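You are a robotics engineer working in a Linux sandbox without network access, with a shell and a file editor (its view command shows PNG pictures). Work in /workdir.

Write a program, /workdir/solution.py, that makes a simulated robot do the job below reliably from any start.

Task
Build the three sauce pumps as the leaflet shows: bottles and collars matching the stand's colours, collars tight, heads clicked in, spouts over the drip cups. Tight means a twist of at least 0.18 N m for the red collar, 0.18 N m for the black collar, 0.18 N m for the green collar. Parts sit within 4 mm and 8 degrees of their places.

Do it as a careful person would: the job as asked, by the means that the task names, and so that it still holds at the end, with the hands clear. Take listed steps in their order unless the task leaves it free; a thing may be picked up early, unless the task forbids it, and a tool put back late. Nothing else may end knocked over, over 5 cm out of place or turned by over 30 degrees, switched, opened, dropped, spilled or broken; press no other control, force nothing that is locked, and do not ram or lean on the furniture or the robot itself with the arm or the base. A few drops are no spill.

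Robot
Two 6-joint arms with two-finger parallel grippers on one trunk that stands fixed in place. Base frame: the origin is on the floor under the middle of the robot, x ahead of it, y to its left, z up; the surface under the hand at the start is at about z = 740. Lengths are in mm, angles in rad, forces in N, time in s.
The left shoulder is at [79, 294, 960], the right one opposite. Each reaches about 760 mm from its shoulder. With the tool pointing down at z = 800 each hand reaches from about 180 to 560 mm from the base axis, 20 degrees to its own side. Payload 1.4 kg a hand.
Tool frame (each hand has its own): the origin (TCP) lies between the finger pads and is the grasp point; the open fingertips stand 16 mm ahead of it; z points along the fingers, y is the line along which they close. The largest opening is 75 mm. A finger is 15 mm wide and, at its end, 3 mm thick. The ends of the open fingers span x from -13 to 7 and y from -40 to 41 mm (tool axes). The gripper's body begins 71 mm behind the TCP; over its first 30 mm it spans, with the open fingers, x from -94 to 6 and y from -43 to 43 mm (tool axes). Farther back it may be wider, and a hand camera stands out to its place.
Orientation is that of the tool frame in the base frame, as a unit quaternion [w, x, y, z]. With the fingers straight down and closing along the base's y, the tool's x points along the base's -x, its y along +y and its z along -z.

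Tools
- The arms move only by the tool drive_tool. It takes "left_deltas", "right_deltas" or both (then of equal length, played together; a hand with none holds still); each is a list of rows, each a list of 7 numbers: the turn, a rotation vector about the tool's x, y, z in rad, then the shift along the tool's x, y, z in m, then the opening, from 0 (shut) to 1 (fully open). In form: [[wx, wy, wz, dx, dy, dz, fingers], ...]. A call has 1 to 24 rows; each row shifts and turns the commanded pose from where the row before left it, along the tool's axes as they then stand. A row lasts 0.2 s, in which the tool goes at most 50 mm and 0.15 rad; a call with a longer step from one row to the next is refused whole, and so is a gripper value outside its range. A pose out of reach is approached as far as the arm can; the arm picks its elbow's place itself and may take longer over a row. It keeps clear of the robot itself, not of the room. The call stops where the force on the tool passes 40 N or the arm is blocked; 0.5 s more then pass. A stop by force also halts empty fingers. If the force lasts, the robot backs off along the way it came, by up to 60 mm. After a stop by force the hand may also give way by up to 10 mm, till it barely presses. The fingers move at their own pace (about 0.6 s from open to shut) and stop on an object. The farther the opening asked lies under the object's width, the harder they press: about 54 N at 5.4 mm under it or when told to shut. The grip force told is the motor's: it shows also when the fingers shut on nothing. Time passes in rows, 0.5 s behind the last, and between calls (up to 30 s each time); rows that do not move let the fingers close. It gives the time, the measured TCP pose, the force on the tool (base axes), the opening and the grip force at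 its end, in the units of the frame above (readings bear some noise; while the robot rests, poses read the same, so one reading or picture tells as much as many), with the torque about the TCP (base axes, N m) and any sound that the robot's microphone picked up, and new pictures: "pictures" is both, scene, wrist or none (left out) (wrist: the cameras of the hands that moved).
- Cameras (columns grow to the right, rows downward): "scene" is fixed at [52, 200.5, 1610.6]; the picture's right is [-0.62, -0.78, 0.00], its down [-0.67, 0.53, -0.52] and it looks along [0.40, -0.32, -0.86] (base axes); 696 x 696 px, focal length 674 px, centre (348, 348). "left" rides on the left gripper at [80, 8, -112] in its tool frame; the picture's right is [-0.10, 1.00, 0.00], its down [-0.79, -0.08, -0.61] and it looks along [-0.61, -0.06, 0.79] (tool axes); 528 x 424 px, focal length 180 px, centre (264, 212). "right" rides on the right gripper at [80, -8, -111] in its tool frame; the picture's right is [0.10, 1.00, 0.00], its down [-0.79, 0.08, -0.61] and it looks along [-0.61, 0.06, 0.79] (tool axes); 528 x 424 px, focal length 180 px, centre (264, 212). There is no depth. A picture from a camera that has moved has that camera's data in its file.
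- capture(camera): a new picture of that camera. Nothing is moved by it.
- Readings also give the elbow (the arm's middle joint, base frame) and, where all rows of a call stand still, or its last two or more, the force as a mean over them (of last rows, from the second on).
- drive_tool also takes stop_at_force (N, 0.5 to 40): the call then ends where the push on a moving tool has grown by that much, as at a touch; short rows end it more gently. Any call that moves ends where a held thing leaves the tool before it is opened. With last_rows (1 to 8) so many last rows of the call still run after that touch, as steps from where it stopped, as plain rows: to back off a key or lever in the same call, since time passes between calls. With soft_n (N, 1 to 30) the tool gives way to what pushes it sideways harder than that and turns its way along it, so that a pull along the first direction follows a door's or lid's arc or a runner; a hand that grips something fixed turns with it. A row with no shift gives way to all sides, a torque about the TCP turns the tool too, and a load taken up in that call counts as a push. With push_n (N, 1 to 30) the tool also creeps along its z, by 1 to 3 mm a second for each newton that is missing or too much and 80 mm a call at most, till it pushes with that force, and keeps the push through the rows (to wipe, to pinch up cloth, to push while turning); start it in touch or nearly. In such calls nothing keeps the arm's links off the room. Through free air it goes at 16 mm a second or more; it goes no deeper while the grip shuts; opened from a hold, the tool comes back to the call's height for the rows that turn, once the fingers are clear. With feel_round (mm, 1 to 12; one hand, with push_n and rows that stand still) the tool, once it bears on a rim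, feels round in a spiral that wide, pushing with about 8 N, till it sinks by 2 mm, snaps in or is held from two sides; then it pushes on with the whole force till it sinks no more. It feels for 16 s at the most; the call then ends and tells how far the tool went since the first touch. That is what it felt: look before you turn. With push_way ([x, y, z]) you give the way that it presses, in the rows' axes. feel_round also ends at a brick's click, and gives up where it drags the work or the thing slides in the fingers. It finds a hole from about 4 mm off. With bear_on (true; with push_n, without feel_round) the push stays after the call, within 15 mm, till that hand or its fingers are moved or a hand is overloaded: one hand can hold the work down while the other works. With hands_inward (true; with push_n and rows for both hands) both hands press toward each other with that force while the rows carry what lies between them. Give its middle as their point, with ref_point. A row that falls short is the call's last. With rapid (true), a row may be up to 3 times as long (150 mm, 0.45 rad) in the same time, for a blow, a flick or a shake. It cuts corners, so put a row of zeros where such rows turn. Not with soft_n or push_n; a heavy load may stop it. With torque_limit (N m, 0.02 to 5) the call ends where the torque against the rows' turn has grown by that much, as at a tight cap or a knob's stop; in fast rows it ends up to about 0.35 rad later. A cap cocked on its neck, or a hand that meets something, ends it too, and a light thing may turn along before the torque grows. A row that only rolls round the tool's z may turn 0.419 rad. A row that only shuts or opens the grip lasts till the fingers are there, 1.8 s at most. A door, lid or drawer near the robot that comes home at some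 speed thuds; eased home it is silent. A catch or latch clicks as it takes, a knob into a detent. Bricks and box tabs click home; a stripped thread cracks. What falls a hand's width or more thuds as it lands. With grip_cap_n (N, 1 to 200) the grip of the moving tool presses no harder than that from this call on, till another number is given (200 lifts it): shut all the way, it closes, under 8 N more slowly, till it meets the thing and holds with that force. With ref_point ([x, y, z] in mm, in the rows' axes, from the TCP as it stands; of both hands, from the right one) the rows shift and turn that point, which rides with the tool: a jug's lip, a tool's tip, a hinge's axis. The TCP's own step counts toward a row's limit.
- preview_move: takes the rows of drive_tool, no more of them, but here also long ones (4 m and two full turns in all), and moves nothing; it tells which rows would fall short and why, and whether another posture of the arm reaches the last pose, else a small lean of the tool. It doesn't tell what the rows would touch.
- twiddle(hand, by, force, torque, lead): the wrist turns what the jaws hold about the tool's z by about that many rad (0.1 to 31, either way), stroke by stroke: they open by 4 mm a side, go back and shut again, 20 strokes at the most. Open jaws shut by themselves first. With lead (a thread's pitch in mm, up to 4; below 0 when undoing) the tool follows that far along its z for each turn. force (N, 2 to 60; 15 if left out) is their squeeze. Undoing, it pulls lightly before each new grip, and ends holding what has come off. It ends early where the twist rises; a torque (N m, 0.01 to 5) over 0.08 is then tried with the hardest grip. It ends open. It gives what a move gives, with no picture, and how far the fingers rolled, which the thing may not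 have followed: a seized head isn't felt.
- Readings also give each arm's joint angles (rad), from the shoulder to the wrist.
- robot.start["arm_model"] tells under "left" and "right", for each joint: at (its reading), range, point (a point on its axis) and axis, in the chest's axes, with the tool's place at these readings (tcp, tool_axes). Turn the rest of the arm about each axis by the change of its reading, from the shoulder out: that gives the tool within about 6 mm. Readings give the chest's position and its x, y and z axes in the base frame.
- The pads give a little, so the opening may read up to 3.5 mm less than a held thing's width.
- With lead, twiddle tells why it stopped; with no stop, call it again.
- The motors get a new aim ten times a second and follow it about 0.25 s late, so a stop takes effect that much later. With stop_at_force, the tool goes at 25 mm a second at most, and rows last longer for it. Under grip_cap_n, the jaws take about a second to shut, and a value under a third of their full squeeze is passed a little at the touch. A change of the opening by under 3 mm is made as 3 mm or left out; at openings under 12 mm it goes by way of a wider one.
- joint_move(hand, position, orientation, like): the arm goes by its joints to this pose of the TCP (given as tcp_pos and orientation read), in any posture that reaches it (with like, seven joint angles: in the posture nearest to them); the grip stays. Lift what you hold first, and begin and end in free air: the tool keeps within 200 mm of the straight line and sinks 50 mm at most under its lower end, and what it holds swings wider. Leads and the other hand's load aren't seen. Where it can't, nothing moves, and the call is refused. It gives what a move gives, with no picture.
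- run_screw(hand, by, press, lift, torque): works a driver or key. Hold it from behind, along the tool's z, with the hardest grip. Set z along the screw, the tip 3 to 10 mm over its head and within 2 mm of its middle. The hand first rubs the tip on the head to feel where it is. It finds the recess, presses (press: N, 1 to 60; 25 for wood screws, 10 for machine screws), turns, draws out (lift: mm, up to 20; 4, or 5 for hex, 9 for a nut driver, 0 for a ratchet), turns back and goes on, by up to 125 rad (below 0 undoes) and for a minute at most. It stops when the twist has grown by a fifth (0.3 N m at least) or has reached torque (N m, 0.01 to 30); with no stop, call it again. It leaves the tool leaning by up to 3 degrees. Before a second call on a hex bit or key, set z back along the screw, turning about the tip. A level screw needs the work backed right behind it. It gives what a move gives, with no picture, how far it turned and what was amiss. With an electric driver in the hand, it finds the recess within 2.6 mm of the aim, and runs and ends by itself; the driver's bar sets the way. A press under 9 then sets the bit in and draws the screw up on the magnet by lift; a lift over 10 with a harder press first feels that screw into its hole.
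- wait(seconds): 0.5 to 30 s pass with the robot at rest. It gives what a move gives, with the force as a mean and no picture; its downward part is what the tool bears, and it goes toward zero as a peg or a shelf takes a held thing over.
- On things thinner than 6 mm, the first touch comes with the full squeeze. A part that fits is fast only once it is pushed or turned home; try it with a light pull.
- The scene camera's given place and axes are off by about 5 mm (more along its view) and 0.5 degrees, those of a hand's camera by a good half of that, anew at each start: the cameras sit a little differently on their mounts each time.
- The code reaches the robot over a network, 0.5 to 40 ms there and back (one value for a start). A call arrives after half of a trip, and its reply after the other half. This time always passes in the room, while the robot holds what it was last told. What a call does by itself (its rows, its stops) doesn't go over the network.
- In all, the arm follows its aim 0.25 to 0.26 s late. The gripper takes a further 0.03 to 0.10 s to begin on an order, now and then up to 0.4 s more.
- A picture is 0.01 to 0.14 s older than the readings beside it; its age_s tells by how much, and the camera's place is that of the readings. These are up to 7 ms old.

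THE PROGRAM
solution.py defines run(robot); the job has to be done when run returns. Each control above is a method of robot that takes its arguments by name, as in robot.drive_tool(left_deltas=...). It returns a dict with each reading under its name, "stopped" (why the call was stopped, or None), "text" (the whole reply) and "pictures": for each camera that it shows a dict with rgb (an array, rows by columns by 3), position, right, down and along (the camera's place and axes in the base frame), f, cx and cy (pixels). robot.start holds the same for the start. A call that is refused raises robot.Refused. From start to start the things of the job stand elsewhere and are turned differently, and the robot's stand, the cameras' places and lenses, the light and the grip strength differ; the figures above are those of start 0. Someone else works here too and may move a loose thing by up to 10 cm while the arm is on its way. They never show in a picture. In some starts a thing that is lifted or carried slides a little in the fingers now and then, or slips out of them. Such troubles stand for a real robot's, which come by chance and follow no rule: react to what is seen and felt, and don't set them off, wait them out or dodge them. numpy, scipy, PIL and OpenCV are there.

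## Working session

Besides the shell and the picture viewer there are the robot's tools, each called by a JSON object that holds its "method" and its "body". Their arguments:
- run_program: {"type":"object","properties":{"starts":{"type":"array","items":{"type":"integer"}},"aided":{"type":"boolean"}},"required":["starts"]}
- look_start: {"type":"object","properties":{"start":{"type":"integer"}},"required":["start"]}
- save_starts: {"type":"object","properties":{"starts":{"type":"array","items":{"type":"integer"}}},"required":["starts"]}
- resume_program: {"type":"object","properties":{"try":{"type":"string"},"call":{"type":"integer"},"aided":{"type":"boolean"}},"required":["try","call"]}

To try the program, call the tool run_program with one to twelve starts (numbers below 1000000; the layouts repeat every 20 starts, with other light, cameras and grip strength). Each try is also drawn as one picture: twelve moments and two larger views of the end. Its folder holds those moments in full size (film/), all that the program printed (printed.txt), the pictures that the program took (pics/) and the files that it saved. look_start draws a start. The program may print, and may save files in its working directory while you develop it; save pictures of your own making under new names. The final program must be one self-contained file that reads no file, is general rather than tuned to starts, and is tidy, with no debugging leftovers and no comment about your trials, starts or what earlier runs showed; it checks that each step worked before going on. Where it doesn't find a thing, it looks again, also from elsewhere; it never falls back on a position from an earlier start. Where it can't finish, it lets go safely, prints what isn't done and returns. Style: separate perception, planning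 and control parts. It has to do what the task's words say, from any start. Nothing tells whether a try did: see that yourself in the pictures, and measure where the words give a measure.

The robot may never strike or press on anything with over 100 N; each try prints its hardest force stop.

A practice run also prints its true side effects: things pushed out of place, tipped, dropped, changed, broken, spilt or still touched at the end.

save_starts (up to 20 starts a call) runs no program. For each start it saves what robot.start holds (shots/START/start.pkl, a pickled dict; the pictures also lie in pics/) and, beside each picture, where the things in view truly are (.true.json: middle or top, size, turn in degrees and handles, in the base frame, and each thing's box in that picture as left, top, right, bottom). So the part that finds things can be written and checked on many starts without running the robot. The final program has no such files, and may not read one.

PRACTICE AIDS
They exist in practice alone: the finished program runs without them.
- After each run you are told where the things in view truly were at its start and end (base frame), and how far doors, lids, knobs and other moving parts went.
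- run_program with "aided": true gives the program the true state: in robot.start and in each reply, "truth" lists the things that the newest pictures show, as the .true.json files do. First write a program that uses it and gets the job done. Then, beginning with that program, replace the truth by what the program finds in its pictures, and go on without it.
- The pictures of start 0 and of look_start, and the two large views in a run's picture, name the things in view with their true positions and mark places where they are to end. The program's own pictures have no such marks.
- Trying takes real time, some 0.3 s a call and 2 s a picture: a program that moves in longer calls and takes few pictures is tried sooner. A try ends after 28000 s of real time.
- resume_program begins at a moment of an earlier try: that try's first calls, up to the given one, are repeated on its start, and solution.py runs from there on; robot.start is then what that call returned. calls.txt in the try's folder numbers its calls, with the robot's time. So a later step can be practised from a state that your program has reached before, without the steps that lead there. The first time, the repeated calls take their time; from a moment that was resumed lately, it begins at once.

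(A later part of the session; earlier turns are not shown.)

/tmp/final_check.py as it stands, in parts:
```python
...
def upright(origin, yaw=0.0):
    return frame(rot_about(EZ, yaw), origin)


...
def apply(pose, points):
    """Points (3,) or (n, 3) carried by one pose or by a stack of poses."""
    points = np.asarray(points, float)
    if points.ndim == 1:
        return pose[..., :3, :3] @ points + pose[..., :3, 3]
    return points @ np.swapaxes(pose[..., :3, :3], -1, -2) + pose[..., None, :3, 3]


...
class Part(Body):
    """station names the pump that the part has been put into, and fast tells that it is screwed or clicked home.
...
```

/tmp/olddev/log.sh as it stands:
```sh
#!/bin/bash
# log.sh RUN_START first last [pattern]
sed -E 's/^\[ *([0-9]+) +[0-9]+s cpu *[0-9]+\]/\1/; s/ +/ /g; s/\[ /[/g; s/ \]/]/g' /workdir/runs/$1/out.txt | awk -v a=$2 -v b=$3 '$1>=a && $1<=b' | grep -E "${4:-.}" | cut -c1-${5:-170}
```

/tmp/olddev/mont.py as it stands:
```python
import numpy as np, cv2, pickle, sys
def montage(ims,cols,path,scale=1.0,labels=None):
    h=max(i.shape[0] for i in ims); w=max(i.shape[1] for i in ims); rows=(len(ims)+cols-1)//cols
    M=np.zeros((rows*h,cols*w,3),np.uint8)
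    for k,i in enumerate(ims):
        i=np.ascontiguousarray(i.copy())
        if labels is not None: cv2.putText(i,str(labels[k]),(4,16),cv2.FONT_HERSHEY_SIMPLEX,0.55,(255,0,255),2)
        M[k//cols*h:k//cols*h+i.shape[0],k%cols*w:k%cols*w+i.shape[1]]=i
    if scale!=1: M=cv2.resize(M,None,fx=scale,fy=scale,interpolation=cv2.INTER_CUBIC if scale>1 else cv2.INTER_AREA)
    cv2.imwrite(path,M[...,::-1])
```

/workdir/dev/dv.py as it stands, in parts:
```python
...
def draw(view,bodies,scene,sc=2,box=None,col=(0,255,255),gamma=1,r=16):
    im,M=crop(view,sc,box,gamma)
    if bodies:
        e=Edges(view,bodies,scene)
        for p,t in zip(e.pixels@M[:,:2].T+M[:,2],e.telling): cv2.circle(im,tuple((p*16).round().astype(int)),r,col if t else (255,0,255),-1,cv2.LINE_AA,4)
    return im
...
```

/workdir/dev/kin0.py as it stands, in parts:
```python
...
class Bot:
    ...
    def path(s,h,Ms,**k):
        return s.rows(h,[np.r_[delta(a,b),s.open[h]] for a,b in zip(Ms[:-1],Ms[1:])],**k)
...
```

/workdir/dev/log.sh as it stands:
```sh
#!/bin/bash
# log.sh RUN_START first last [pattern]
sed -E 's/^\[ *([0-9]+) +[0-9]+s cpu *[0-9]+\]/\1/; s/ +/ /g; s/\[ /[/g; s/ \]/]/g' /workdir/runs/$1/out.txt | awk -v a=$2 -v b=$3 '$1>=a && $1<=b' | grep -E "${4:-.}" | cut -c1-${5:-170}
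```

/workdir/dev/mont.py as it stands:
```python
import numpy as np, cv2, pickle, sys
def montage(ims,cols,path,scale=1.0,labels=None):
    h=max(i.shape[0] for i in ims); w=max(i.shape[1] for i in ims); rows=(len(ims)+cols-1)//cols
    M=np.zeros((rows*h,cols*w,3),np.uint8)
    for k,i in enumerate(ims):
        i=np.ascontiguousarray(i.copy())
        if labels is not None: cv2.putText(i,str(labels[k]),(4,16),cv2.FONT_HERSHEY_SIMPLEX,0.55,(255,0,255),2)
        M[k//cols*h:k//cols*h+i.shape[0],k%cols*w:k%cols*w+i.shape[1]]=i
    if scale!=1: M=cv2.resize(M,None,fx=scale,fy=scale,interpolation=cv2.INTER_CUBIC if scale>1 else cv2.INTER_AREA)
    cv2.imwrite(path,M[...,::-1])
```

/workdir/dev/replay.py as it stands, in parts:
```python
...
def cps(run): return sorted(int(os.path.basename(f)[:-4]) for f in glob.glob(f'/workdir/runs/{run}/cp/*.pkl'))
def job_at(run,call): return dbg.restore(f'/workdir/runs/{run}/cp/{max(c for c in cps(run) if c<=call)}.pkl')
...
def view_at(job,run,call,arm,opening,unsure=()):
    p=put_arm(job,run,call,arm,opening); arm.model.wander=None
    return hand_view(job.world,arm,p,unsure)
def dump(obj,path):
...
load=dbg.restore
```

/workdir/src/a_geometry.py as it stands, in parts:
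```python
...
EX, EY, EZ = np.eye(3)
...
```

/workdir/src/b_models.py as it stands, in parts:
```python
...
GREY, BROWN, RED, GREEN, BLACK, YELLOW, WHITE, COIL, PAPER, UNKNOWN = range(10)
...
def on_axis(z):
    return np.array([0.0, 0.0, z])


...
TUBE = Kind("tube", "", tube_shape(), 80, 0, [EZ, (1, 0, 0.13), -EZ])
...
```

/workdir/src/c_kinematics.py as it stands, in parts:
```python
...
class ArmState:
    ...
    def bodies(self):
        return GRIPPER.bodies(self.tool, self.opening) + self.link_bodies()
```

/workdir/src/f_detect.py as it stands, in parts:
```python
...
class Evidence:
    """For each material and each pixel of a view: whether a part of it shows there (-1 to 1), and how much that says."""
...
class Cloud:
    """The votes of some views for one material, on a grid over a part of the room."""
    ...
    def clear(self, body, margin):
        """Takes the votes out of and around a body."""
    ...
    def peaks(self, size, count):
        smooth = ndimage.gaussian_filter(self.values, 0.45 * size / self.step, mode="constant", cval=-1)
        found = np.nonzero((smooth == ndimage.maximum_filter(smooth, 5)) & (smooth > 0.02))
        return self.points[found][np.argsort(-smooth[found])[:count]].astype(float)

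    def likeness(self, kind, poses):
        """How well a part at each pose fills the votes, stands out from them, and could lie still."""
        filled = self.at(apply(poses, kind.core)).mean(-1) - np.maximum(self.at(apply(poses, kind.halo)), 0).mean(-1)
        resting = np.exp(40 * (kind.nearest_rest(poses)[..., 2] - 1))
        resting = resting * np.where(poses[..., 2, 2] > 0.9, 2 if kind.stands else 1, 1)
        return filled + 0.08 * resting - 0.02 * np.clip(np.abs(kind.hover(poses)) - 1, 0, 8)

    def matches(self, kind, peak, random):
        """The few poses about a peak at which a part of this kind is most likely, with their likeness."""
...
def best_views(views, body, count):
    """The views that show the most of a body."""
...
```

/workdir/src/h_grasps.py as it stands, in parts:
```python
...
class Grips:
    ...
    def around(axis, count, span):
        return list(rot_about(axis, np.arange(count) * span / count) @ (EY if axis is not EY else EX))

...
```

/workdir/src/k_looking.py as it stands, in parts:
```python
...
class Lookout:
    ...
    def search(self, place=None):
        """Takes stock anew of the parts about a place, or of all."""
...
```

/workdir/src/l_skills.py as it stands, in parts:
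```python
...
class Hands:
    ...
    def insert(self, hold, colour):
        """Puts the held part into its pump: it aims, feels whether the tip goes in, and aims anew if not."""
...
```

View /workdir/pics/m.png

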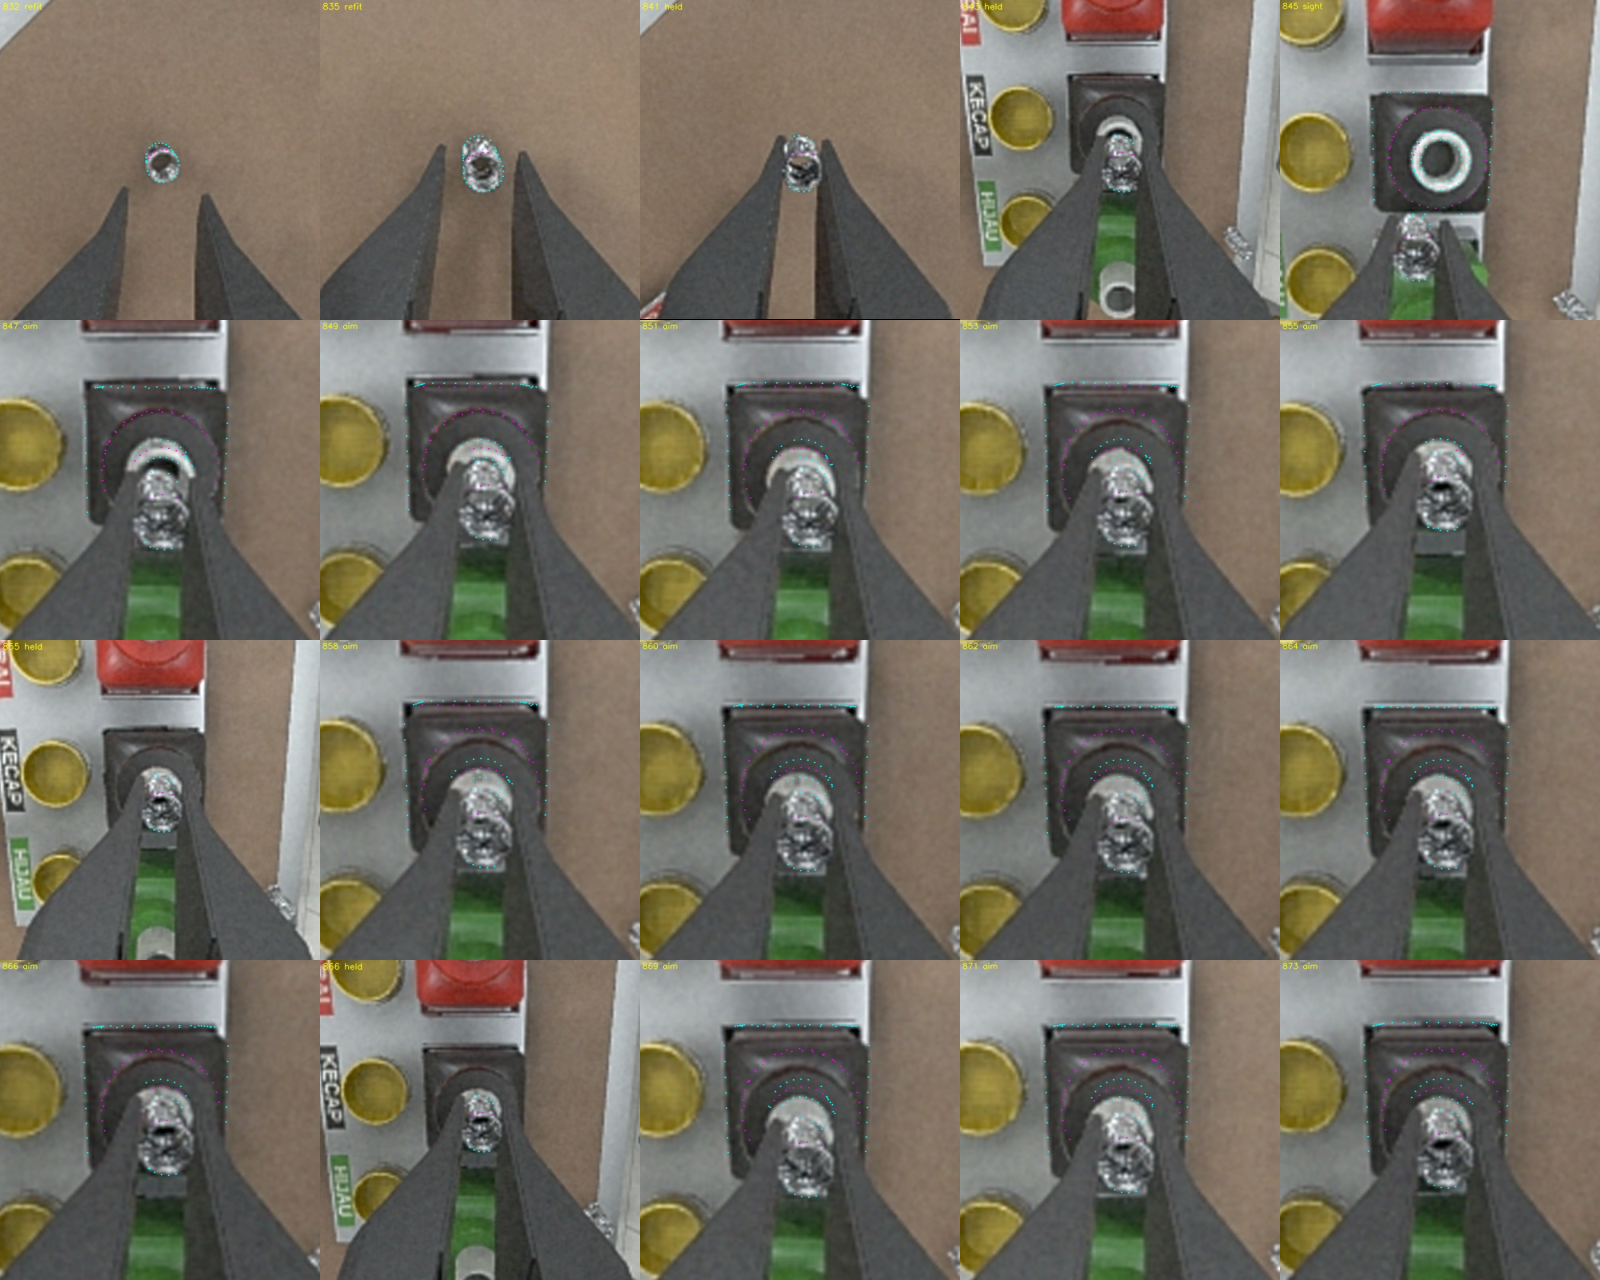

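```bash
cd /workdir && dev/log.sh 046_start136 844 875 "steer" 100 | tr '\n' ';'; cat > dev/pecks.py <<'E'
import sys,glob,re,os
sys.path.insert(0,'/workdir/dev')
import numpy as np
def lines(run): return [(int(l[1:5]),' '.join(l.split(']',1)[1].split())) for l in open(f'/workdir/runs/{run}/out.txt') if l.startswith('[')]
name=sys.argv[1]
vec=lambda s:np.array([float(x) for x in re.search(r'\[([^\]]*)\]',s).group(1).split()])
tot=[]
for run in sorted(os.path.basename(r) for p in sys.argv[2:] for r in glob.glob(f'/workdir/runs/{p}_start*')):
    task=None;seq=[]
    def flush(ok):
        global seq
        if seq:
            tot.append((len(seq),ok))
            if len(seq)>1 or not ok: print(run[:3],run[9:],c0,'OK' if ok else 'FAIL',f'hv={hv:.1f}',' '.join(seq))
        seq=[]
    for c,l in lines(run):
        if l.startswith('TASK'): task=l.split()[1:]; seq=[]; hv=np.nan
        if not task or task[0]!=name: continue
        if l.startswith('steer'): st=l.split()[-2:]
        if l.startswith('ENTERED'):
            if not seq: c0=c
            f=vec(l); seq.append(f'({f[0]:.1f},{f[1]:.1f})s{st[1][1:]}')
        if l.startswith('on rim at'):
            o=vec(l); seq[-1]+=f'>({o[0]:.1f},{o[1]:.1f},z{o[2]:.1f})'
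        if l.startswith('depth says'): hv=-float(l.split()[-1])/(o[2] or 1e-9)
        if l.startswith('DOWN'): flush(True)
        if 'does not go in' in l: flush(False)
print(len(tot),'first',sum(n==1 and ok for n,ok in tot),'ok',sum(ok for n,ok in tot),'hist',np.bincount([n for n,ok in tot if ok]))
E
echo; python dev/pecks.py spring 044 045 046 | cut -c1-260
```

```text
845 steer [0.68 0.22 0.06] 87 0.83;847 steer [0.19 0.98 -0.18] 65 0.63;849 steer [-0.1 0.79 -0.17] 54 0.73;851 steer [-0.04 2.72 -0.53] 50 0.38;853 steer [0.3 1.34 -0.25] 54 0.6;855 steer [0.28 -0.41 0.09] 47 0.77;858 steer [0.18 -0.57 0.11] 60 0.54;860 steer [0.7 1. -0.17] 63 0.6;862 steer [-0.45 1.4 -0.28] 67 0.66;864 steer [0.16 0.22 -0.04] 65 0.69;866 steer [-0.54 -0.76 0.1] 59 0.56;869 steer [0.16 1.48 -0.27] 75 0.65;871 steer [0.08 -0.03 0.] 68 0.65;873 steer [0.05 0.33 -0.06] 56 0.59;875 steer [-0.24 -0.91 0.15] 51 0.67;
044 61 660 OK hv=0.2 (-0.2,-1.2)s.76>(0.9,-4.1,z-1.2) (0.4,2.6)s.8>(1.7,0.0,z-0.7) (-0.6,1.2)s.86
044 68 858 OK hv=0.1 (-0.4,-0.0)s.77>(-0.3,-1.7,z-0.9) (-0.1,0.9)s.83
044 68 897 FAIL hv=1.9 (-0.6,-0.3)s.59>(-0.7,1.6,z-1.0) (-1.0,-0.3)s.65>(-1.6,1.4,z-0.5) (0.2,-1.0)s.64>(1.1,-0.3,z-0.5) (-1.3,-0.6)s.66>(-0.4,0.9,z-1.3) (-1.0,-1.4)s.67>(-0.7,0.7,z-1.4) (-0.2,-1.3)s.66>(-0.2,0.1,z-1.3)
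044 69 754 OK hv=0.1 (-1.1,-0.4)s.7>(0.3,0.0,z-0.5) (-1.1,0.6)s.82
044 71 919 OK hv=0.2 (0.2,-0.0)s.63>(-2.6,-3.8,z-0.5) (1.5,2.4)s.55>(-1.8,-2.7,z-0.8) (2.8,3.0)s.55>(0.1,-1.1,z-0.4) (1.9,4.1)s.61
044 76 707 OK hv=0.1 (1.1,-0.1)s.74>(0.6,5.1,z-2.7) (1.0,-4.4)s.62>(0.6,-2.9,z-2.4) (0.2,-2.0)s.7>(0.1,-0.0,z-2.7) (0.7,-1.1)s.7>(0.5,-0.6,z-2.8) (0.2,-0.9)s.69
044 76 781 OK hv=1.0 (-1.3,-0.0)s.59>(-1.1,0.2,z0.4) (-0.5,-0.3)s.56>(-0.1,-0.3,z-0.8) (0.0,0.5)s.61>(1.1,0.2,z0.2) (-0.8,-2.3)s.54>(-0.6,-1.8,z-0.2) (1.0,1.4)s.61
044 77 743 FAIL hv=0.1 (-0.3,0.1)s.77>(0.0,-1.6,z-1.3) (-1.5,0.8)s.81>(-0.7,-0.6,z-0.8) (-1.7,0.9)s.83>(-1.7,-0.3,z-0.7) (-0.8,0.3)s.82>(-0.8,-1.0,z-1.1) (-0.0,1.2)s.83>(0.0,-0.3,z-0.8) (-0.6,1.8)s.8>(-1.2,0.8,z-0.4)
044 78 923 OK hv=0.1 (0.1,0.4)s.73>(-0.2,2.7,z-2.9) (-0.0,-0.6)s.67
045 86 836 OK hv=0.1 (0.2,0.3)s.76>(-0.5,-3.3,z-1.4) (-0.1,1.4)s.79
045 90 715 OK hv=0.2 (0.1,0.1)s.85>(-0.2,-1.4,z-1.6) (0.7,0.6)s.81
045 92 696 OK hv=0.2 (0.4,-0.8)s.74>(-0.3,1.0,z-0.2) (-0.3,-1.5)s.46>(-0.7,-6.1,z0.3) (-0.4,0.5)s.56>(0.2,0.6,z-0.2) (0.3,0.1)s.56>(-0.3,-3.9,z-0.1) (0.9,1.1)s.65
045 95 724 OK hv=0.1 (0.1,0.0)s.82>(-0.9,-0.5,z-1.0) (0.6,-0.2)s.89>(-0.2,-1.3,z-0.8) (1.0,1.0)s.95
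045 95 778 OK hv=0.2 (-0.0,0.4)s.75>(-0.6,-1.3,z1.8) (0.5,1.0)s.69
045 97 777 OK hv=0.2 (-0.2,-0.1)s.84>(-1.1,-1.8,z-1.2) (1.7,-0.1)s.77
046 120 866 OK hv=2.0 (0.3,0.3)s.71>(-0.7,5.4,z-2.3) (-0.3,-2.5)s.69>(-1.1,2.8,z-1.4) (0.3,-3.1)s.7>(-0.1,0.7,z-0.5) (0.4,-2.4)s.68
046 121 693 OK hv=0.2 (-0.4,-0.7)s.67>(0.1,-2.8,z-1.3) (-0.7,0.7)s.66
046 121 737 OK hv=0.1 (-0.0,-0.2)s.76>(-1.3,-1.4,z0.6) (0.9,0.3)s.8
046 125 825 FAIL hv=0.2 (0.3,-0.1)s.8>(0.1,-1.4,z-1.0) (0.2,0.5)s.8>(-0.8,0.2,z-1.2) (1.1,0.3)s.81>(0.7,-0.8,z-0.7) (0.8,1.0)s.87>(0.8,-0.1,z-0.7) (0.1,0.9)s.79>(-0.5,-0.1,z-0.9) (-0.3,1.2)s.83>(-0.2,0.1,z-0.7)
046 131 826 OK hv=0.0 (-1.4,0.5)s.54>(-1.9,-2.8,z0.0) (1.0,1.0)s.64
046 136 765 FAIL hv=1.3 (0.1,-0.2)s.69>(0.3,0.4,z-1.0) (-0.5,0.8)s.66>(-0.2,2.1,z-1.8) (1.4,0.3)s.67>(0.8,0.2,z-1.9) (-0.1,0.5)s.66>(-0.3,0.8,z-2.0) (-0.8,-1.2)s.69>(0.2,-0.9,z-1.6) (-0.4,1.0)s.67>(-0.9,1.1,z-2.0)
046 136 854 FAIL hv=0.2 (0.4,1.8)s.6>(-0.1,-2.3,z1.5) (0.5,2.9)s.69>(-0.3,-1.0,z1.7) (0.6,2.4)s.59>(-0.3,-1.4,z1.7) (0.9,3.4)s.62>(0.2,-0.3,z1.9) (0.8,3.6)s.53>(0.2,-0.2,z1.6) (0.4,4.7)s.62>(-0.5,0.7,z2.3)
046 136 941 FAIL hv=0.2 (-0.8,1.0)s.73>(0.7,-0.1,z-0.3) (-0.9,0.9)s.68>(-0.8,0.4,z-0.3) (-0.9,0.9)s.65>(-0.1,-0.5,z0.0) (-0.1,1.4)s.68>(0.2,0.7,z-0.3) (-0.9,1.1)s.57>(-1.0,-0.0,z-0.1) (-0.5,-0.2)s.61>(-0.1,-2.6,z0.5)
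046 136 1063 FAIL hv=1.0 (0.0,0.1)s.6>(0.3,-0.5,z-0.9) (-0.2,1.3)s.64>(0.1,1.2,z-1.4) (-0.3,0.5)s.63>(0.1,-0.4,z-1.1) (0.2,0.3)s.62>(0.3,0.1,z-1.4) (-0.8,1.6)s.62>(-0.6,1.7,z-1.8) (-0.7,1.1)s.64>(0.2,0.4,z-1.8)
046 138 881 FAIL hv=1.4 (-0.6,-0.5)s.64>(-1.5,1.0,z-1.4) (-0.1,0.5)s.68>(0.8,0.2,z-1.4) (-0.2,1.3)s.69>(0.3,1.0,z-1.5) (-0.5,1.4)s.67>(0.2,1.7,z-1.8) (-0.6,-1.1)s.65>(-1.3,0.2,z-0.9) (-0.7,-0.6)s.65>(-0.7,0.2,z-2.1)
113 first 88 ok 105 hist [ 0 88 10  2  2  3]
```

```bash
cd /workdir && dev/log.sh 046_start137 0 720 "found|SURVEY|FAINT|SEARCHED|SETBACK|struck" 170 | head -70; cat dev/det.py
```

```text
55 found green bottle [1.81 336.27 51.97] up 1.0 [19.6 5.85] | true-est [0.19 0.73 0.03] tilt 0 (est 0) yaw 110.0 age 0
55 found red bottle [125.73 211.45 52.09] up 1.0 [21.38 6.66] | true-est [0.27 0.55 -0.09] tilt 0 (est 0) yaw -176.0 age 0
55 found black bottle [147.99 81.64 51.51] up 1.0 [17.86 5.82] | true-est [0.01 0.36 0.49] tilt 0 (est 0) yaw -100.0 age 0
55 found drip cup [-145.52 180. 10.26] up 1.0 [23.27 7.59] | true-est [-0.48 0. -0.26] tilt 0 (est 0) yaw -78.0 age 0
55 found drip cup [-136.54 256.51 10.8] up 1.0 [22.99 7.5] | true-est [-0.46 0.49 -0.8] tilt 0 (est 0) yaw -141.0 age 0
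55 found drip cup [-180.46 62.27 3.33] up 0.97 [20.57 6.66] | true-est [-0.54 0.73 0.67] tilt 14 (est 13) yaw 32.0 age 0
55 found red collar [-60.06 179.86 8.29] up 1.0 [24.26 8.32] | true-est [0.06 0.14 -0.29] tilt 0 (est 0) yaw -90.0 age 0
55 found black collar [-60.12 252.36 8.74] up 1.0 [18.59 6.02] | true-est [0.12 0.64 -0.74] tilt 0 (est 0) yaw -90.0 age 0
55 found green collar [21.86 201.57 8.57] up 1.0 [23.8 8.46] | true-est [0.14 0.43 -0.57] tilt 0 (est 0) yaw -75.0 age 8
55 found tube [-21.76 -225.15 12.48] up 0.13 [23.22 7.48] | true-est [0.76 0.15 -0.48] tilt 82 (est 83) yaw -91.0 age 0
55 found head [-104.93 -149.89 10.31] up -0.0 [23.67 7.84] | true-est [-1.07 -0.11 -0.31] tilt 90 (est 90) yaw 140.0 age 0
55 found head [-110.58 -28.86 9.72] up -0.0 [22.55 7.83] | true-est [-0.42 -0.14 0.28] tilt 90 (est 90) yaw 162.0 age 0
55 found head [31.24 -386.18 4.74] up -0.02 [17.72 6.52] | true-est [-137.24 236.18 5.26] tilt 90 (est 91) yaw 140.0 age 0
55 found tube [153.36 -22.97 11.96] up -0.12 [15.94 6.93] | true-est [-0.36 -1.03 0.04] tilt 96 (est 97) yaw 145.0 age 0
55 found spring [70.4 -193.01 17.94] up -1.0 [23.38 7.26] | true-est [-0.4 0.01 0.06] tilt 0 (est 180) yaw 83.0 age 0
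55 found spring [-37.57 -391.35 7.49] up 1.0 [16.63 4.02] | true-est [-0.43 0.35 0.51] tilt 0 (est 0) yaw 85.0 age 0
55 SURVEY leaflet [193.48 -0.3 -9.45] missing tube spring
55 FAINT tube
70 found tube [153.23 -23.11 11.8] up -0.11 [15.78 6.39] | true-est [-0.23 -0.89 0.2] tilt 96 (est 97) yaw 145.0 age 0
70 found spring [155.56 -262.08 17.9] up -1.0 [12.77 3.37] | true-est [0.44 0.08 0.1] tilt 0 (est 180) yaw -120.0 age 0
70 SURVEY missing tube
368 found tube [-202.62 457.71 1.91] up 0.13 [11.35 3.84] | true-est [144.62 -131.71 9.09] tilt 83 (est 83) yaw 68.0 age 58
368 SEARCHED None missing
375 SETBACK the tube is not where it was [-202.35 459.7 1.8]
392 SEARCHED [-202.35 459.7 1.8] missing tube
425 SEARCHED None missing tube
425 SETBACK no tube is to be seen None
459 SEARCHED None missing tube
459 SETBACK no tube is to be seen None
494 SEARCHED None missing tube
494 SETBACK no tube is to be seen None
530 SEARCHED None missing tube
530 SETBACK no tube is to be seen None
564 found tube [296.56 199.98 50.06] up -1.0 [10.03 4.38] | true-est [-240.56 -119.98 27.94] tilt 0 (est 180) yaw 90.0 age 0
564 SEARCHED None missing
609 SETBACK the tube is not where it was [323.39 268.17 50.06]
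623 SEARCHED [323.39 268.17 50.06] missing tube
656 struck out head [151.29 -357.79 5.38]
656 found head [151.68 -379.43 -0.01] up -0.0 [13.67 5.19] | true-est [-349.68 240.43 10.01] tilt 90 (est 90) yaw 130.0 age 0
656 found tube [286.64 -289.94 50.23] up 1.0 [12.18 5.43] | true-est [-121.64 -54.06 -0.23] tilt 0 (est 0) yaw 32.0 age 0
656 SEARCHED None missing
from plan import *
from cache import world
from dv import truth
np.set_printoptions(precision=2,suppress=True,linewidth=200)
def fixed(s):
    V=world(s)
    for v in V.views:
        for b in v.robot:
            if not hasattr(b.shape,'screens') or not hasattr(b.shape,'ridges'): b.shape.screens=getattr(b.shape,'screens',[]); b.shape.finish()
        v.grain=grain_of(v.rgb); v.near_hand=v.covered(v.own_hand,2)
    return V
def run(s):
    V=fixed(s); W=World(V.base_pose); W.arms=V.arms; views=V.views[1:]; W.obstacles=[find_leaflet(V.views)]; T=truth(s); out=[]; t0=time.time()
    find_missing(W,views,WORK_LOW,WORK_HIGH,['bottle']); W.obstacles+=find_heaps(W,V.views,ROOM_LOW,ROOM_HIGH); find_missing(W,views,WORK_LOW,WORK_HIGH)
    for k in set(W.missing()): out.append(f'{s:2d} MISSING {k}; rejected '+'; '.join(f'{p.kind} {p.middle.round(0)} {p.debug[0]:.2f} {p.debug[1]:.2f}' for p in [p for p in W.rejected if p.kind.material==k.material][:3]))
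    for p in W.parts:
        c=[x for x in T if p.kind.name.split()[-1] in x['name'] and p.kind.colour in x['name']]
        x=min(c,key=lambda x:norm(x['centre']-p.middle)) if c else None
        tilt=np.degrees(angle_between(p.pose[:3,2],EZ)); err=norm(x['centre']-p.middle) if x else 99
        if p.kind==SPRING: tilt=min(tilt,180-tilt)
        if (err<3 and abs(tilt-x['tilt'])<6) or (err>40 and p.debug[0]>1.6 and (len(c)<3 and p.kind.colour=='' or not c)): continue
        out.append(f"{s:2d} {str(p.kind):13s} {p.middle.round(0)} tilt {tilt:4.0f} | err {err:5.1f} tilt {x['tilt'] if x else -1:3d} of {len(c)} | merit {p.debug[0]:.2f} sup {p.debug[1]:.2f} n {p.debug[2]}")
    pickle.dump([(str(p.kind),p.pose) for p in W.parts]+[('obstacles',W.obstacles)],open(f'/workdir/cache/p{s}.pkl','wb'))
    return '\n'.join(out)
if __name__=='__main__':
    from multiprocessing import Pool
    with Pool(2) as PP:
        for o in PP.imap(run,[int(a) for a in sys.argv[1:]] or range(20)): o and print(o,flush=True)
```

```bash
cd /workdir && sed -n 1,140p src/b_models.py
```

```text
from a_geometry import *

# ======================================================================================================================
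# Models. All poses from here on are in the board's frame: its origin is the middle of the board's top.
# ======================================================================================================================

GREY, BROWN, RED, GREEN, BLACK, YELLOW, WHITE, COIL, PAPER, UNKNOWN = range(10)
COLOURS = {"red": RED, "black": BLACK, "green": GREEN}

BOARD_IN_BASE_Z, TABLE_Z, BOARD_HALF = 750.0, -10.0, np.array([159.2, 359.2])
PLATE_Z, POCKET_X, POCKET_TOP, RING_X = 7.5, 55.3, 43.8, -11.0
STATION_Y = {"red": 80.0, "black": 0.0, "green": -80.0}
HOLDER_YS = (-200.0, -255.0, -310.0)
PEG_X, PEG_TOP, SOCKET_X, SOCKET_TOP, RACK_X, RACK_TOP = 35.4, 12.3, -39.6, 25.2, 125.0, 99.5

CUP_HEIGHT, CUP_RADIUS = 20.0, 22.3
BOTTLE_HALF, BOTTLE_HEIGHT, NECK_RADIUS = 27.4, 104.0, 16.2
TUBE_HEIGHT, TUBE_RADIUS, BORE_RADIUS, FLANGE_Z, FLANGE_TOP = 119.4, 10.4, 7.5, 93.0, 95.0
COLLAR_HEIGHT, COLLAR_RADIUS, COLLAR_HOLE, COLLAR_CEILING = 16.0, 20.5, 11.0, 14.0
SPRING_HEIGHT, SPRING_RADIUS = 36.0, 6.85
STEM_HEIGHT, STEM_RADIUS, HEAD_HEIGHT, KNOB_RADIUS = 27.0, 4.75, 44.5, 14.0
SPOUT_ROOT, SPOUT_BEND, SPOUT_END = np.array([[0, 0, 38.0], [66, 0, 36.4], [67, 0, 23.4]])
SPOUT_RADIUS = 4.1

LEAFLET_HALF, LEAFLET_LENGTH, LEAFLET_LEAN = 210.0, 300.0, 30 * DEG
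MAX_OPENING, FINGERTIP = 75.0, 16.0


def rectangle(x0, x1, y0, y1, z):
    return np.array([[x0, y0, z], [x1, y0, z], [x1, y1, z], [x0, y1, z]], float)


def on_axis(z):
    return np.array([0.0, 0.0, z])


def board_shape():
    (x, y), shape = BOARD_HALF, Shape(BROWN)
    shape.box((-x, -y, TABLE_Z + 2.9), (x, y, 0))
    shape.outline(rectangle(-x, x, -y, y, -1), (54, 120)).outline(rectangle(-x, x, -y, y, TABLE_Z + 2.9), (54, 120))
    return shape.finish()


def stand_shape():
    plate = rectangle(-55.2, 94.7, -124.6, 124.6, PLATE_Z)
    shape = Shape(BROWN).hull(plate * (1, 1, 0), plate - 0.1 * EZ)
    shape.of(GREY).hull(plate - 0.2 * EZ, plate).outline(plate, (22, 36))
    for colour, y in STATION_Y.items():
        outer, inner = (rectangle(POCKET_X - h, POCKET_X + h, y - h, y + h, POCKET_TOP) for h in (31.8, 30.0))
        shape.of(GREY).outline(outer, (8,)).circle((RING_X, y, PLATE_Z + 3), 22, 14)
        for k in range(4):
            top = np.vstack([outer[[k - 1, k]], inner[[k - 1, k]]])
            shape.hull(top, top * (1, 1, 0)).line(outer[k], (*outer[k, :2], PLATE_Z), 5)
        label = rectangle(-51.7, -37.7, y - 29.7, y + 29.7, PLATE_Z + 0.05)
        shape.of(COLOURS[colour]).hull(label, label - 0.2 * EZ).outline(label, (4, 12))
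    return shape.finish()


def holders_shape():
    """The pegs and sockets in which springs and heads may stand."""
    shape = Shape(BROWN)
    for y in HOLDER_YS:
        peg, socket = np.array([[PEG_X, y, 0], [SOCKET_X, y, 0]])
        shape.of(BROWN).rod(peg, peg + PEG_TOP * EZ, 4.3, count=2).circle(peg + PEG_TOP * EZ, 4.3, 6)
        top = socket + SOCKET_TOP * EZ
        shape.rod(socket, top, 9.2, count=4).circle(top, 9.2, 10).circle(socket, 9.2, 8)
        shape.of(BLACK).rod(top - EZ, top + 0.05 * EZ, 5).circle(top, 5, 10)
    return shape.finish()


def rack_shape():
    shape, y = Shape(BROWN), HOLDER_YS[1]
    outer = rectangle(RACK_X - 19.8, RACK_X + 19.8, y - 84.3, y + 84.3, RACK_TOP)
    inner = rectangle(RACK_X - 19.8, RACK_X + 19.8, y - 80.3, y + 80.3, RACK_TOP - 3)
    shape.hull(outer, outer - 3 * EZ).outline(outer, (7, 22)).outline(inner, (7, 22))
    for side in (slice(0, 2), slice(2, 4)):
        top = np.vstack([outer[side], inner[side]])
        shape.hull(top, top * (1, 1, 0))
        for corner in top:
            shape.line(corner, corner * (1, 1, 0), 12)
    for y in HOLDER_YS:
        hole = np.array([RACK_X - 0.5, y, RACK_TOP])
        shape.of(GREY).rod(hole - EZ, hole + 0.05 * EZ, 10.9).circle(hole, 10.9, 12)
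    return shape.finish()


def leaflet_face(u, v):
    """Points of the leaflet's face in its own frame; u runs from -1 to 1 to the right, v from 0 to 1 upward."""
    u, v = np.broadcast_arrays(np.asarray(u, float), np.asarray(v, float))
    length = v * LEAFLET_LENGTH
    return np.stack([length * np.sin(LEAFLET_LEAN), -u * LEAFLET_HALF, length * np.cos(LEAFLET_LEAN) + 5], -1)


def leaflet_shape():
    face = leaflet_face([-1, 1, 1, -1], [0, 0, 1, 1])
    return Shape(PAPER).hull(face, face + EX).outline(face, (60, 44)).finish()


def with_bore(shape, height, radius, count, material=BLACK):
    return shape.circle(on_axis(height), radius, count).of(material).rod(on_axis(height - 1), on_axis(height + 0.05),
                                                                          radius).finish()


def cup_shape():
    shape = Shape(YELLOW).rod(on_axis(0), on_axis(CUP_HEIGHT), 17.6, CUP_RADIUS, 5)
    return shape.circle(on_axis(CUP_HEIGHT), CUP_RADIUS, 36).circle(on_axis(0), 17.6, 28).finish()


def bottle_shape(material):
    def section(z):
        return [(a * (BOTTLE_HALF - 2.4 * k), b * (BOTTLE_HALF - 2.4 * (1 - k)), z)
                for a, b, k in itertools.product((1, -1), (1, -1), (0, 1))]

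    shape, flat = Shape(material), BOTTLE_HALF - 4
    shape.hull(section(0), section(80), circle_points(on_axis(87), EZ, NECK_RADIUS, 8)[0])
    for a, b in itertools.product((flat, -flat), repeat=2):
        shape.rod((a, b, 4), (a, b, 77), 4, count=12, solid=False)
    for z, side in itertools.product((0, 80), (BOTTLE_HALF, -BOTTLE_HALF)):
        shape.line((-flat, side, z), (flat, side, z), 8).line((side, -flat, z), (side, flat, z), 8)
    shape.rod(on_axis(87), on_axis(BOTTLE_HEIGHT), NECK_RADIUS, count=5).circle(on_axis(BOTTLE_HEIGHT), NECK_RADIUS, 24)
    return with_bore(shape, BOTTLE_HEIGHT, 10.75, 20)


def tube_shape():
    shape = Shape(WHITE).rod(on_axis(0), on_axis(58), 4, count=14).circle(on_axis(0), 3.7, 8)
    shape.rod(on_axis(58), on_axis(67), 4, TUBE_RADIUS, 3).rod(on_axis(67), on_axis(FLANGE_Z), TUBE_RADIUS, count=8)
    shape.rod(on_axis(FLANGE_Z), on_axis(FLANGE_TOP), 16.1)
    shape.circle(on_axis(FLANGE_Z), 16.1, 20).circle(on_axis(FLANGE_TOP), 16.1, 20)
    shape.rod(on_axis(FLANGE_TOP), on_axis(TUBE_HEIGHT), TUBE_RADIUS, count=7)
    return with_bore(shape.circle(on_axis(TUBE_HEIGHT), TUBE_RADIUS, 28), TUBE_HEIGHT, BORE_RADIUS, 24, GREY)


def collar_shape(material):
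    shape = Shape(material).rod(on_axis(0), on_axis(COLLAR_HEIGHT), COLLAR_RADIUS, count=4)
    shape.circle(on_axis(15.3), 20.2, 36).circle(on_axis(0.7), 20.2, 28)
    shape.circle(on_axis(0), 17.5, 20).circle(on_axis(COLLAR_HEIGHT), COLLAR_HOLE, 28)
    return shape.hollow([(COLLAR_HOLE, COLLAR_HEIGHT), (19.5, COLLAR_HEIGHT), (20.2, 15.3), (20.2, 0.7), (19.5, 0),
                         (17.5, 0), (COLLAR_HOLE, COLLAR_CEILING)]).finish()
```

```bash
cd /workdir && cat > /tmp/t1.py <<'E'
from replay import *
run='046_start137'
job=job_at(run,425); W=job.world
print(cps(run))
L=lines(run)
views=[]
for c,l in L:
    if 392<c<=425 and l.startswith('look'):
        arm=W.arms[0 if l.split()[1]=='l' else 1]
        try: v=view_at(job,run,c,arm,arm.opening)
        except Exception as e: print(c,e); continue
        v.call=c; views.append(v)
dump((job,views),'/workdir/cache/s137.pkl')
t=Part(TUBE,upright((165,-344,-10)))
ims=[]
for v in best_views(views,t,8):
    print(v.call,v.eye,v.located)
    ims.append(draw(v,[t],W.bodies(),sc=3,box=around(v,t.middle,70),gamma=.75,r=14))
print(montage.__code__.co_varnames[:montage.__code__.co_argcount])
montage(ims,4,'/workdir/pics/m.png') if 0 else None
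import cv2
H=max(i.shape[0] for i in ims); Wd=max(i.shape[1] for i in ims)
ims=[np.pad(i,((0,H-i.shape[0]),(0,Wd-i.shape[1]),(0,0))) for i in ims]
while len(ims)%4: ims.append(0*ims[0])
cv2.imwrite('/workdir/pics/m.png',np.vstack([np.hstack(ims[k:k+4]) for k in range(0,len(ims),4)])[...,::-1])
E
cd dev && python /tmp/t1.py 2>&1 | tail -20 || true; cd /workdir/dev && PYTHONPATH=$PYTHONPATH:/workdir/dev python /tmp/t1.py | tail
```

```text
Traceback (most recent call last):
  File "/tmp/t1.py", line 1, in <module>
    from replay import *
ModuleNotFoundError: No module named 'replay'
[70, 96, 121, 147, 179, 209, 236, 267, 332, 392, 425, 459, 494, 530, 623, 691, 727, 801, 838, 900, 947, 1012, 1040, 1075, 1109, 1204, 1222, 1277, 1295, 1372]
401 [ -59.57 -396.62  242.39] True
419 [104.4  289.33 271.33] True
397 [-164.25 -166.45  272.37] True
399 [-251.22  -45.61  166.02] True
414 [-343.72   43.47  189.13] True
395 [-191.15  147.88  289.97] True
410 [-184.58  294.06  246.  ] True
408 [-226.28 -326.27  169.9 ] True
('ims', 'cols', 'path', 'scale', 'labels')
```

View /workdir/pics/m.png

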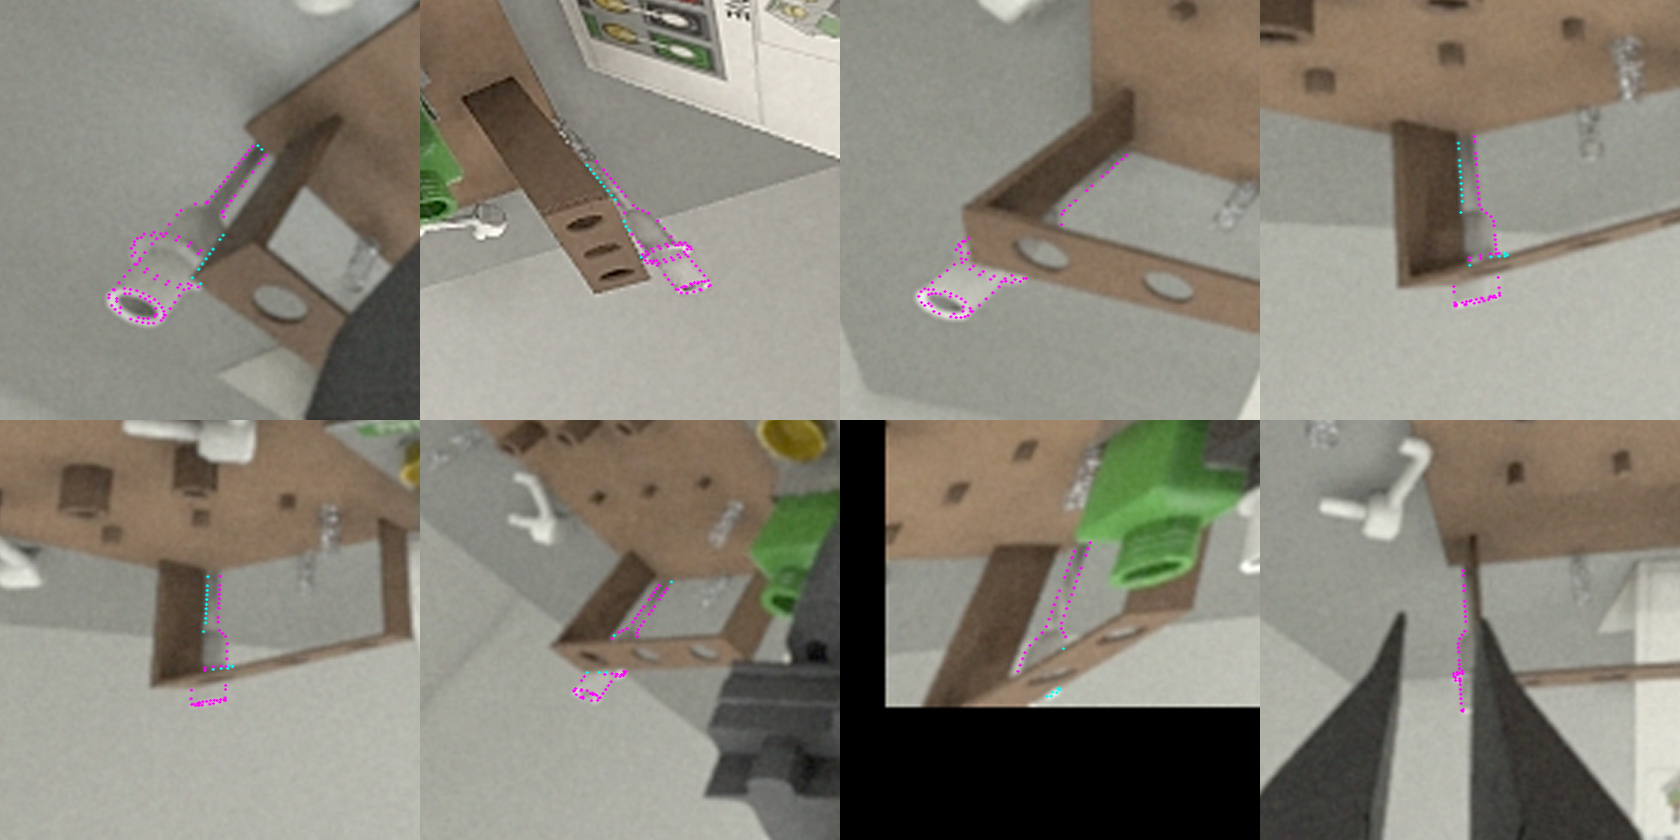

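```bash
cd /workdir/dev && cat > t2.py <<'E'
from replay import *
import time
np.set_printoptions(precision=2,suppress=True,linewidth=200)
job,views=load('/workdir/cache/s137.pkl')[0:2] if 0 else load('/workdir/cache/s137.pkl')
W=job.world; scene=W.bodies()
low,high=WORK_LOW-STRAY,WORK_HIGH+STRAY+50*EZ
t0=time.time()
cloud=Cloud([Evidence(v,scene) for v in views],WHITE,low,high,4.0)
for b in scene: cloud.clear(b,0)
print(time.time()-t0)
t=Part(TUBE,upright((165,-344,-10)))
print(cloud.at(apply(t.pose,np.array([on_axis(z) for z in range(0,120,8)]))))
print('likeness',cloud.likeness(TUBE,t.pose),TUBE.thickness,TUBE.rests,TUBE.anchor)
pk=cloud.peaks(TUBE.thickness,30); print(pk, cloud.at(pk))
rnd=np.random.default_rng(0)
for p in pk[:12]: print(p,[round(float(m[0]),2) for m in cloud.matches(TUBE,p,rnd)])
E
python t2.py; sed -n 140,330p ../src/b_models.py | grep -n "class Kind" -A75
```

```text
1.5090789794921875
[-1.   -0.21 -0.31 -0.34 -0.37 -0.36 -0.39 -0.42 -0.35 -0.37 -0.37 -0.32 -0.43  0.5   0.37]
likeness -0.1203549188375473 10.219743246741606 [[ 0.    0.    1.  ]
 [ 0.99  0.    0.13]
 [-0.   -0.   -1.  ]] [ 0.  0. 80.]
[[ 306.  214.   11.]
 [ 314. -206.    7.]
 [-166.  418.   39.]
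 [ 170. -342.   95.]
 [ 142. -258.   27.]
 [ -46.   14.   15.]
 [-146.  498.   27.]
 [-154.  474.   35.]
 [ -46.  -10.   15.]
 [-158.  462.   39.]
 [ 258. -214.   15.]
 [-278. -390.   11.]
 [-266. -386.   23.]
 [-186.  518.    7.]
 [-242. -378.   43.]
 [-258.  226.  123.]
 [-214.  462.   -1.]
 [-226.  294.   99.]
 [-210.  318.   87.]
 [-290. -362.   35.]
 [-278. -358.   47.]
 [-210. -174.  123.]
 [-114.  506.    7.]
 [-266. -354.   59.]
 [-210.  370.    3.]
 [-250. -350.   67.]
 [ 250.  210.    7.]
 [-234. -186.   31.]
 [-230. -346.   83.]
 [ -46. -386.   23.]] [0.53 0.48 0.6  0.73 0.7  0.58 0.45 0.33 0.45 0.26 0.31 0.29 0.3  0.24 0.3  0.33 0.26 0.21 0.16 0.24 0.17 0.33 0.29 0.22 0.13 0.28 0.21 0.16 0.23 0.37]
[306. 214.  11.] [0.28, 0.13, 0.27, 0.13]
[ 314. -206.    7.] [0.11, 0.1, 0.21, 0.09]
[-166.  418.   39.] [0.15, 0.11, 0.08, 0.08]
[ 170. -342.   95.] [-0.04, -0.09, -0.06, -0.06]
[ 142. -258.   27.] [-0.1, -0.21, -0.17, -0.25]
[-46.  14.  15.] [0.06, -0.05, -0.08, -0.11]
[-146.  498.   27.] [0.0, 0.03, -0.01, 0.03]
[-154.  474.   35.] [0.15, 0.11, 0.05, 0.03]
[-46. -10.  15.] [0.04, -0.02, 0.01, -0.01]
[-158.  462.   39.] [0.15, 0.1, 0.08, 0.03]
[ 258. -214.   15.] [0.2, 0.15, 0.07, 0.02]
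[-278. -390.   11.] [0.06, 0.18, -0.01, -0.03]
18:class Kind:
19-    """A kind of part. anchor is the middle of its thickest place and turns its symmetry about z (0: round).
20-
21-    rests lists the directions of its own frame that point up when it lies still on a level top.
22-    """
23-
24-    def __init__(self, name, colour, shape, anchor, turns, rests):
25-        self.name, self.colour, self.shape, self.anchor, self.turns = name, colour, shape, on_axis(anchor), turns
26-        self.rests, self.material = unit(rests), shape.solids[0].material
27-        self.stands = name in ("drip cup", "bottle", "collar")
28-        self.thickness = max(-solid.distance(self.anchor[None])[0] for solid in shape.solids)
29-        self.skin = shape.skin(float(np.clip(self.thickness / 2, 4, 9)))
30-        self.corners = shape.corners[ConvexHull(shape.corners).vertices]
31-        step, random = float(np.clip(self.thickness / 3, 2.5, 8)), np.random.default_rng(0)
32-        grid = np.mgrid[tuple(slice(a - 12, b + 12, step) for a, b in zip(shape.corners.min(0), shape.corners.max(0)))]
33-        grid = random.permutation(grid.reshape(3, -1).T)
34-        depth = shape.distance(grid, 12)
35-        kept = random.random(len(grid)) < np.where(depth < -4, 0.3, 1)
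36-        self.core, self.halo = grid[(depth < -1) & kept][:140], grid[(depth > 3) & (depth < 8)][:100]
37-
38-    def __str__(self):
39-        return f"{self.colour} {self.name}".strip()
40-
41-    def nearest_rest(self, poses):
42-        """For each pose: the one of rests that is nearest to pointing up, as a direction in the outer frame."""
43-        azimuth = heading(poses[..., 2, :3])
44-        if self.turns:
45-            azimuth = azimuth - wrap(azimuth, 2 * np.pi / self.turns)
46-        ups = self.rests @ np.swapaxes(poses[..., :3, :3] @ rot_about(EZ, azimuth), -1, -2)
47-        return np.take_along_axis(ups, ups[..., 2:].argmax(-2)[..., None], -2)[..., 0, :]
48-
49-    def hover(self, poses):
50-        """How far above the ground the part's lowest point is."""
51-        corners = apply(poses, self.corners)
52-        return (corners[..., 2] - ground(corners)).min(-1)
53-
54-
55-def ground(points):
56-    x, y = points[..., 0], points[..., 1]
57-    on_board = (np.abs(x) < BOARD_HALF[0]) & (np.abs(y) < BOARD_HALF[1])
58-    return np.where((x > -55.2) & (x < 94.7) & (np.abs(y) < 124.6), PLATE_Z, np.where(on_board, 0, TABLE_Z))
59-
60-
61-CUP = Kind("drip cup", "", cup_shape(), CUP_HEIGHT / 2, 0, [EZ, -EZ])
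62-BOTTLES = {colour: Kind("bottle", colour, bottle_shape(material), 44, 4, [EZ, EX])
63-           for colour, material in COLOURS.items()}
64-TUBE = Kind("tube", "", tube_shape(), 80, 0, [EZ, (1, 0, 0.13), -EZ])
65-COLLARS = {colour: Kind("collar", colour, collar_shape(material), COLLAR_HEIGHT / 2, 0, [EZ, EX, -EZ])
66-           for colour, material in COLOURS.items()}
67-SPRING = Kind("spring", "", spring_shape(), SPRING_HEIGHT / 2, 0, [EZ, EX, -EZ])
68-HEAD = Kind("head", "", head_shape(), (STEM_HEIGHT + HEAD_HEIGHT) / 2, 1, [EZ, (-0.15, 1, 0), (-0.15, -1, 0), -EZ])
69-
70-
71-KIT = [BOTTLES["green"], BOTTLES["red"], BOTTLES["black"], *COLLARS.values()] + 3 * [CUP, TUBE, HEAD, SPRING]
72-
73-
74-class Part(Body):
75-    """station names the pump that the part has been put into, and fast tells that it is screwed or clicked home.
76-
77-    faint tells that the views in which it was found left a doubt about it.
78-    """
79-
80-    def __init__(self, kind, pose):
81-        super().__init__(kind.shape, pose)
82-        self.kind, self.skin = kind, kind.skin
83-        self.station, self.fast, self.faint = None, False, False
84-
85-
86-@dataclass(frozen=True)
87-class Fitting:
88-    """How a part goes into a pump.
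89-
90-    Its tip, a height in its own frame, passes the level of the mouth with so much play, and it comes to rest at the
91-    level of the seat. It may be let go above that by any of the drops. Within the snug distance of its seat it can lie
92-    in no other way. guides names the parts that lie under it.
93-    """
```

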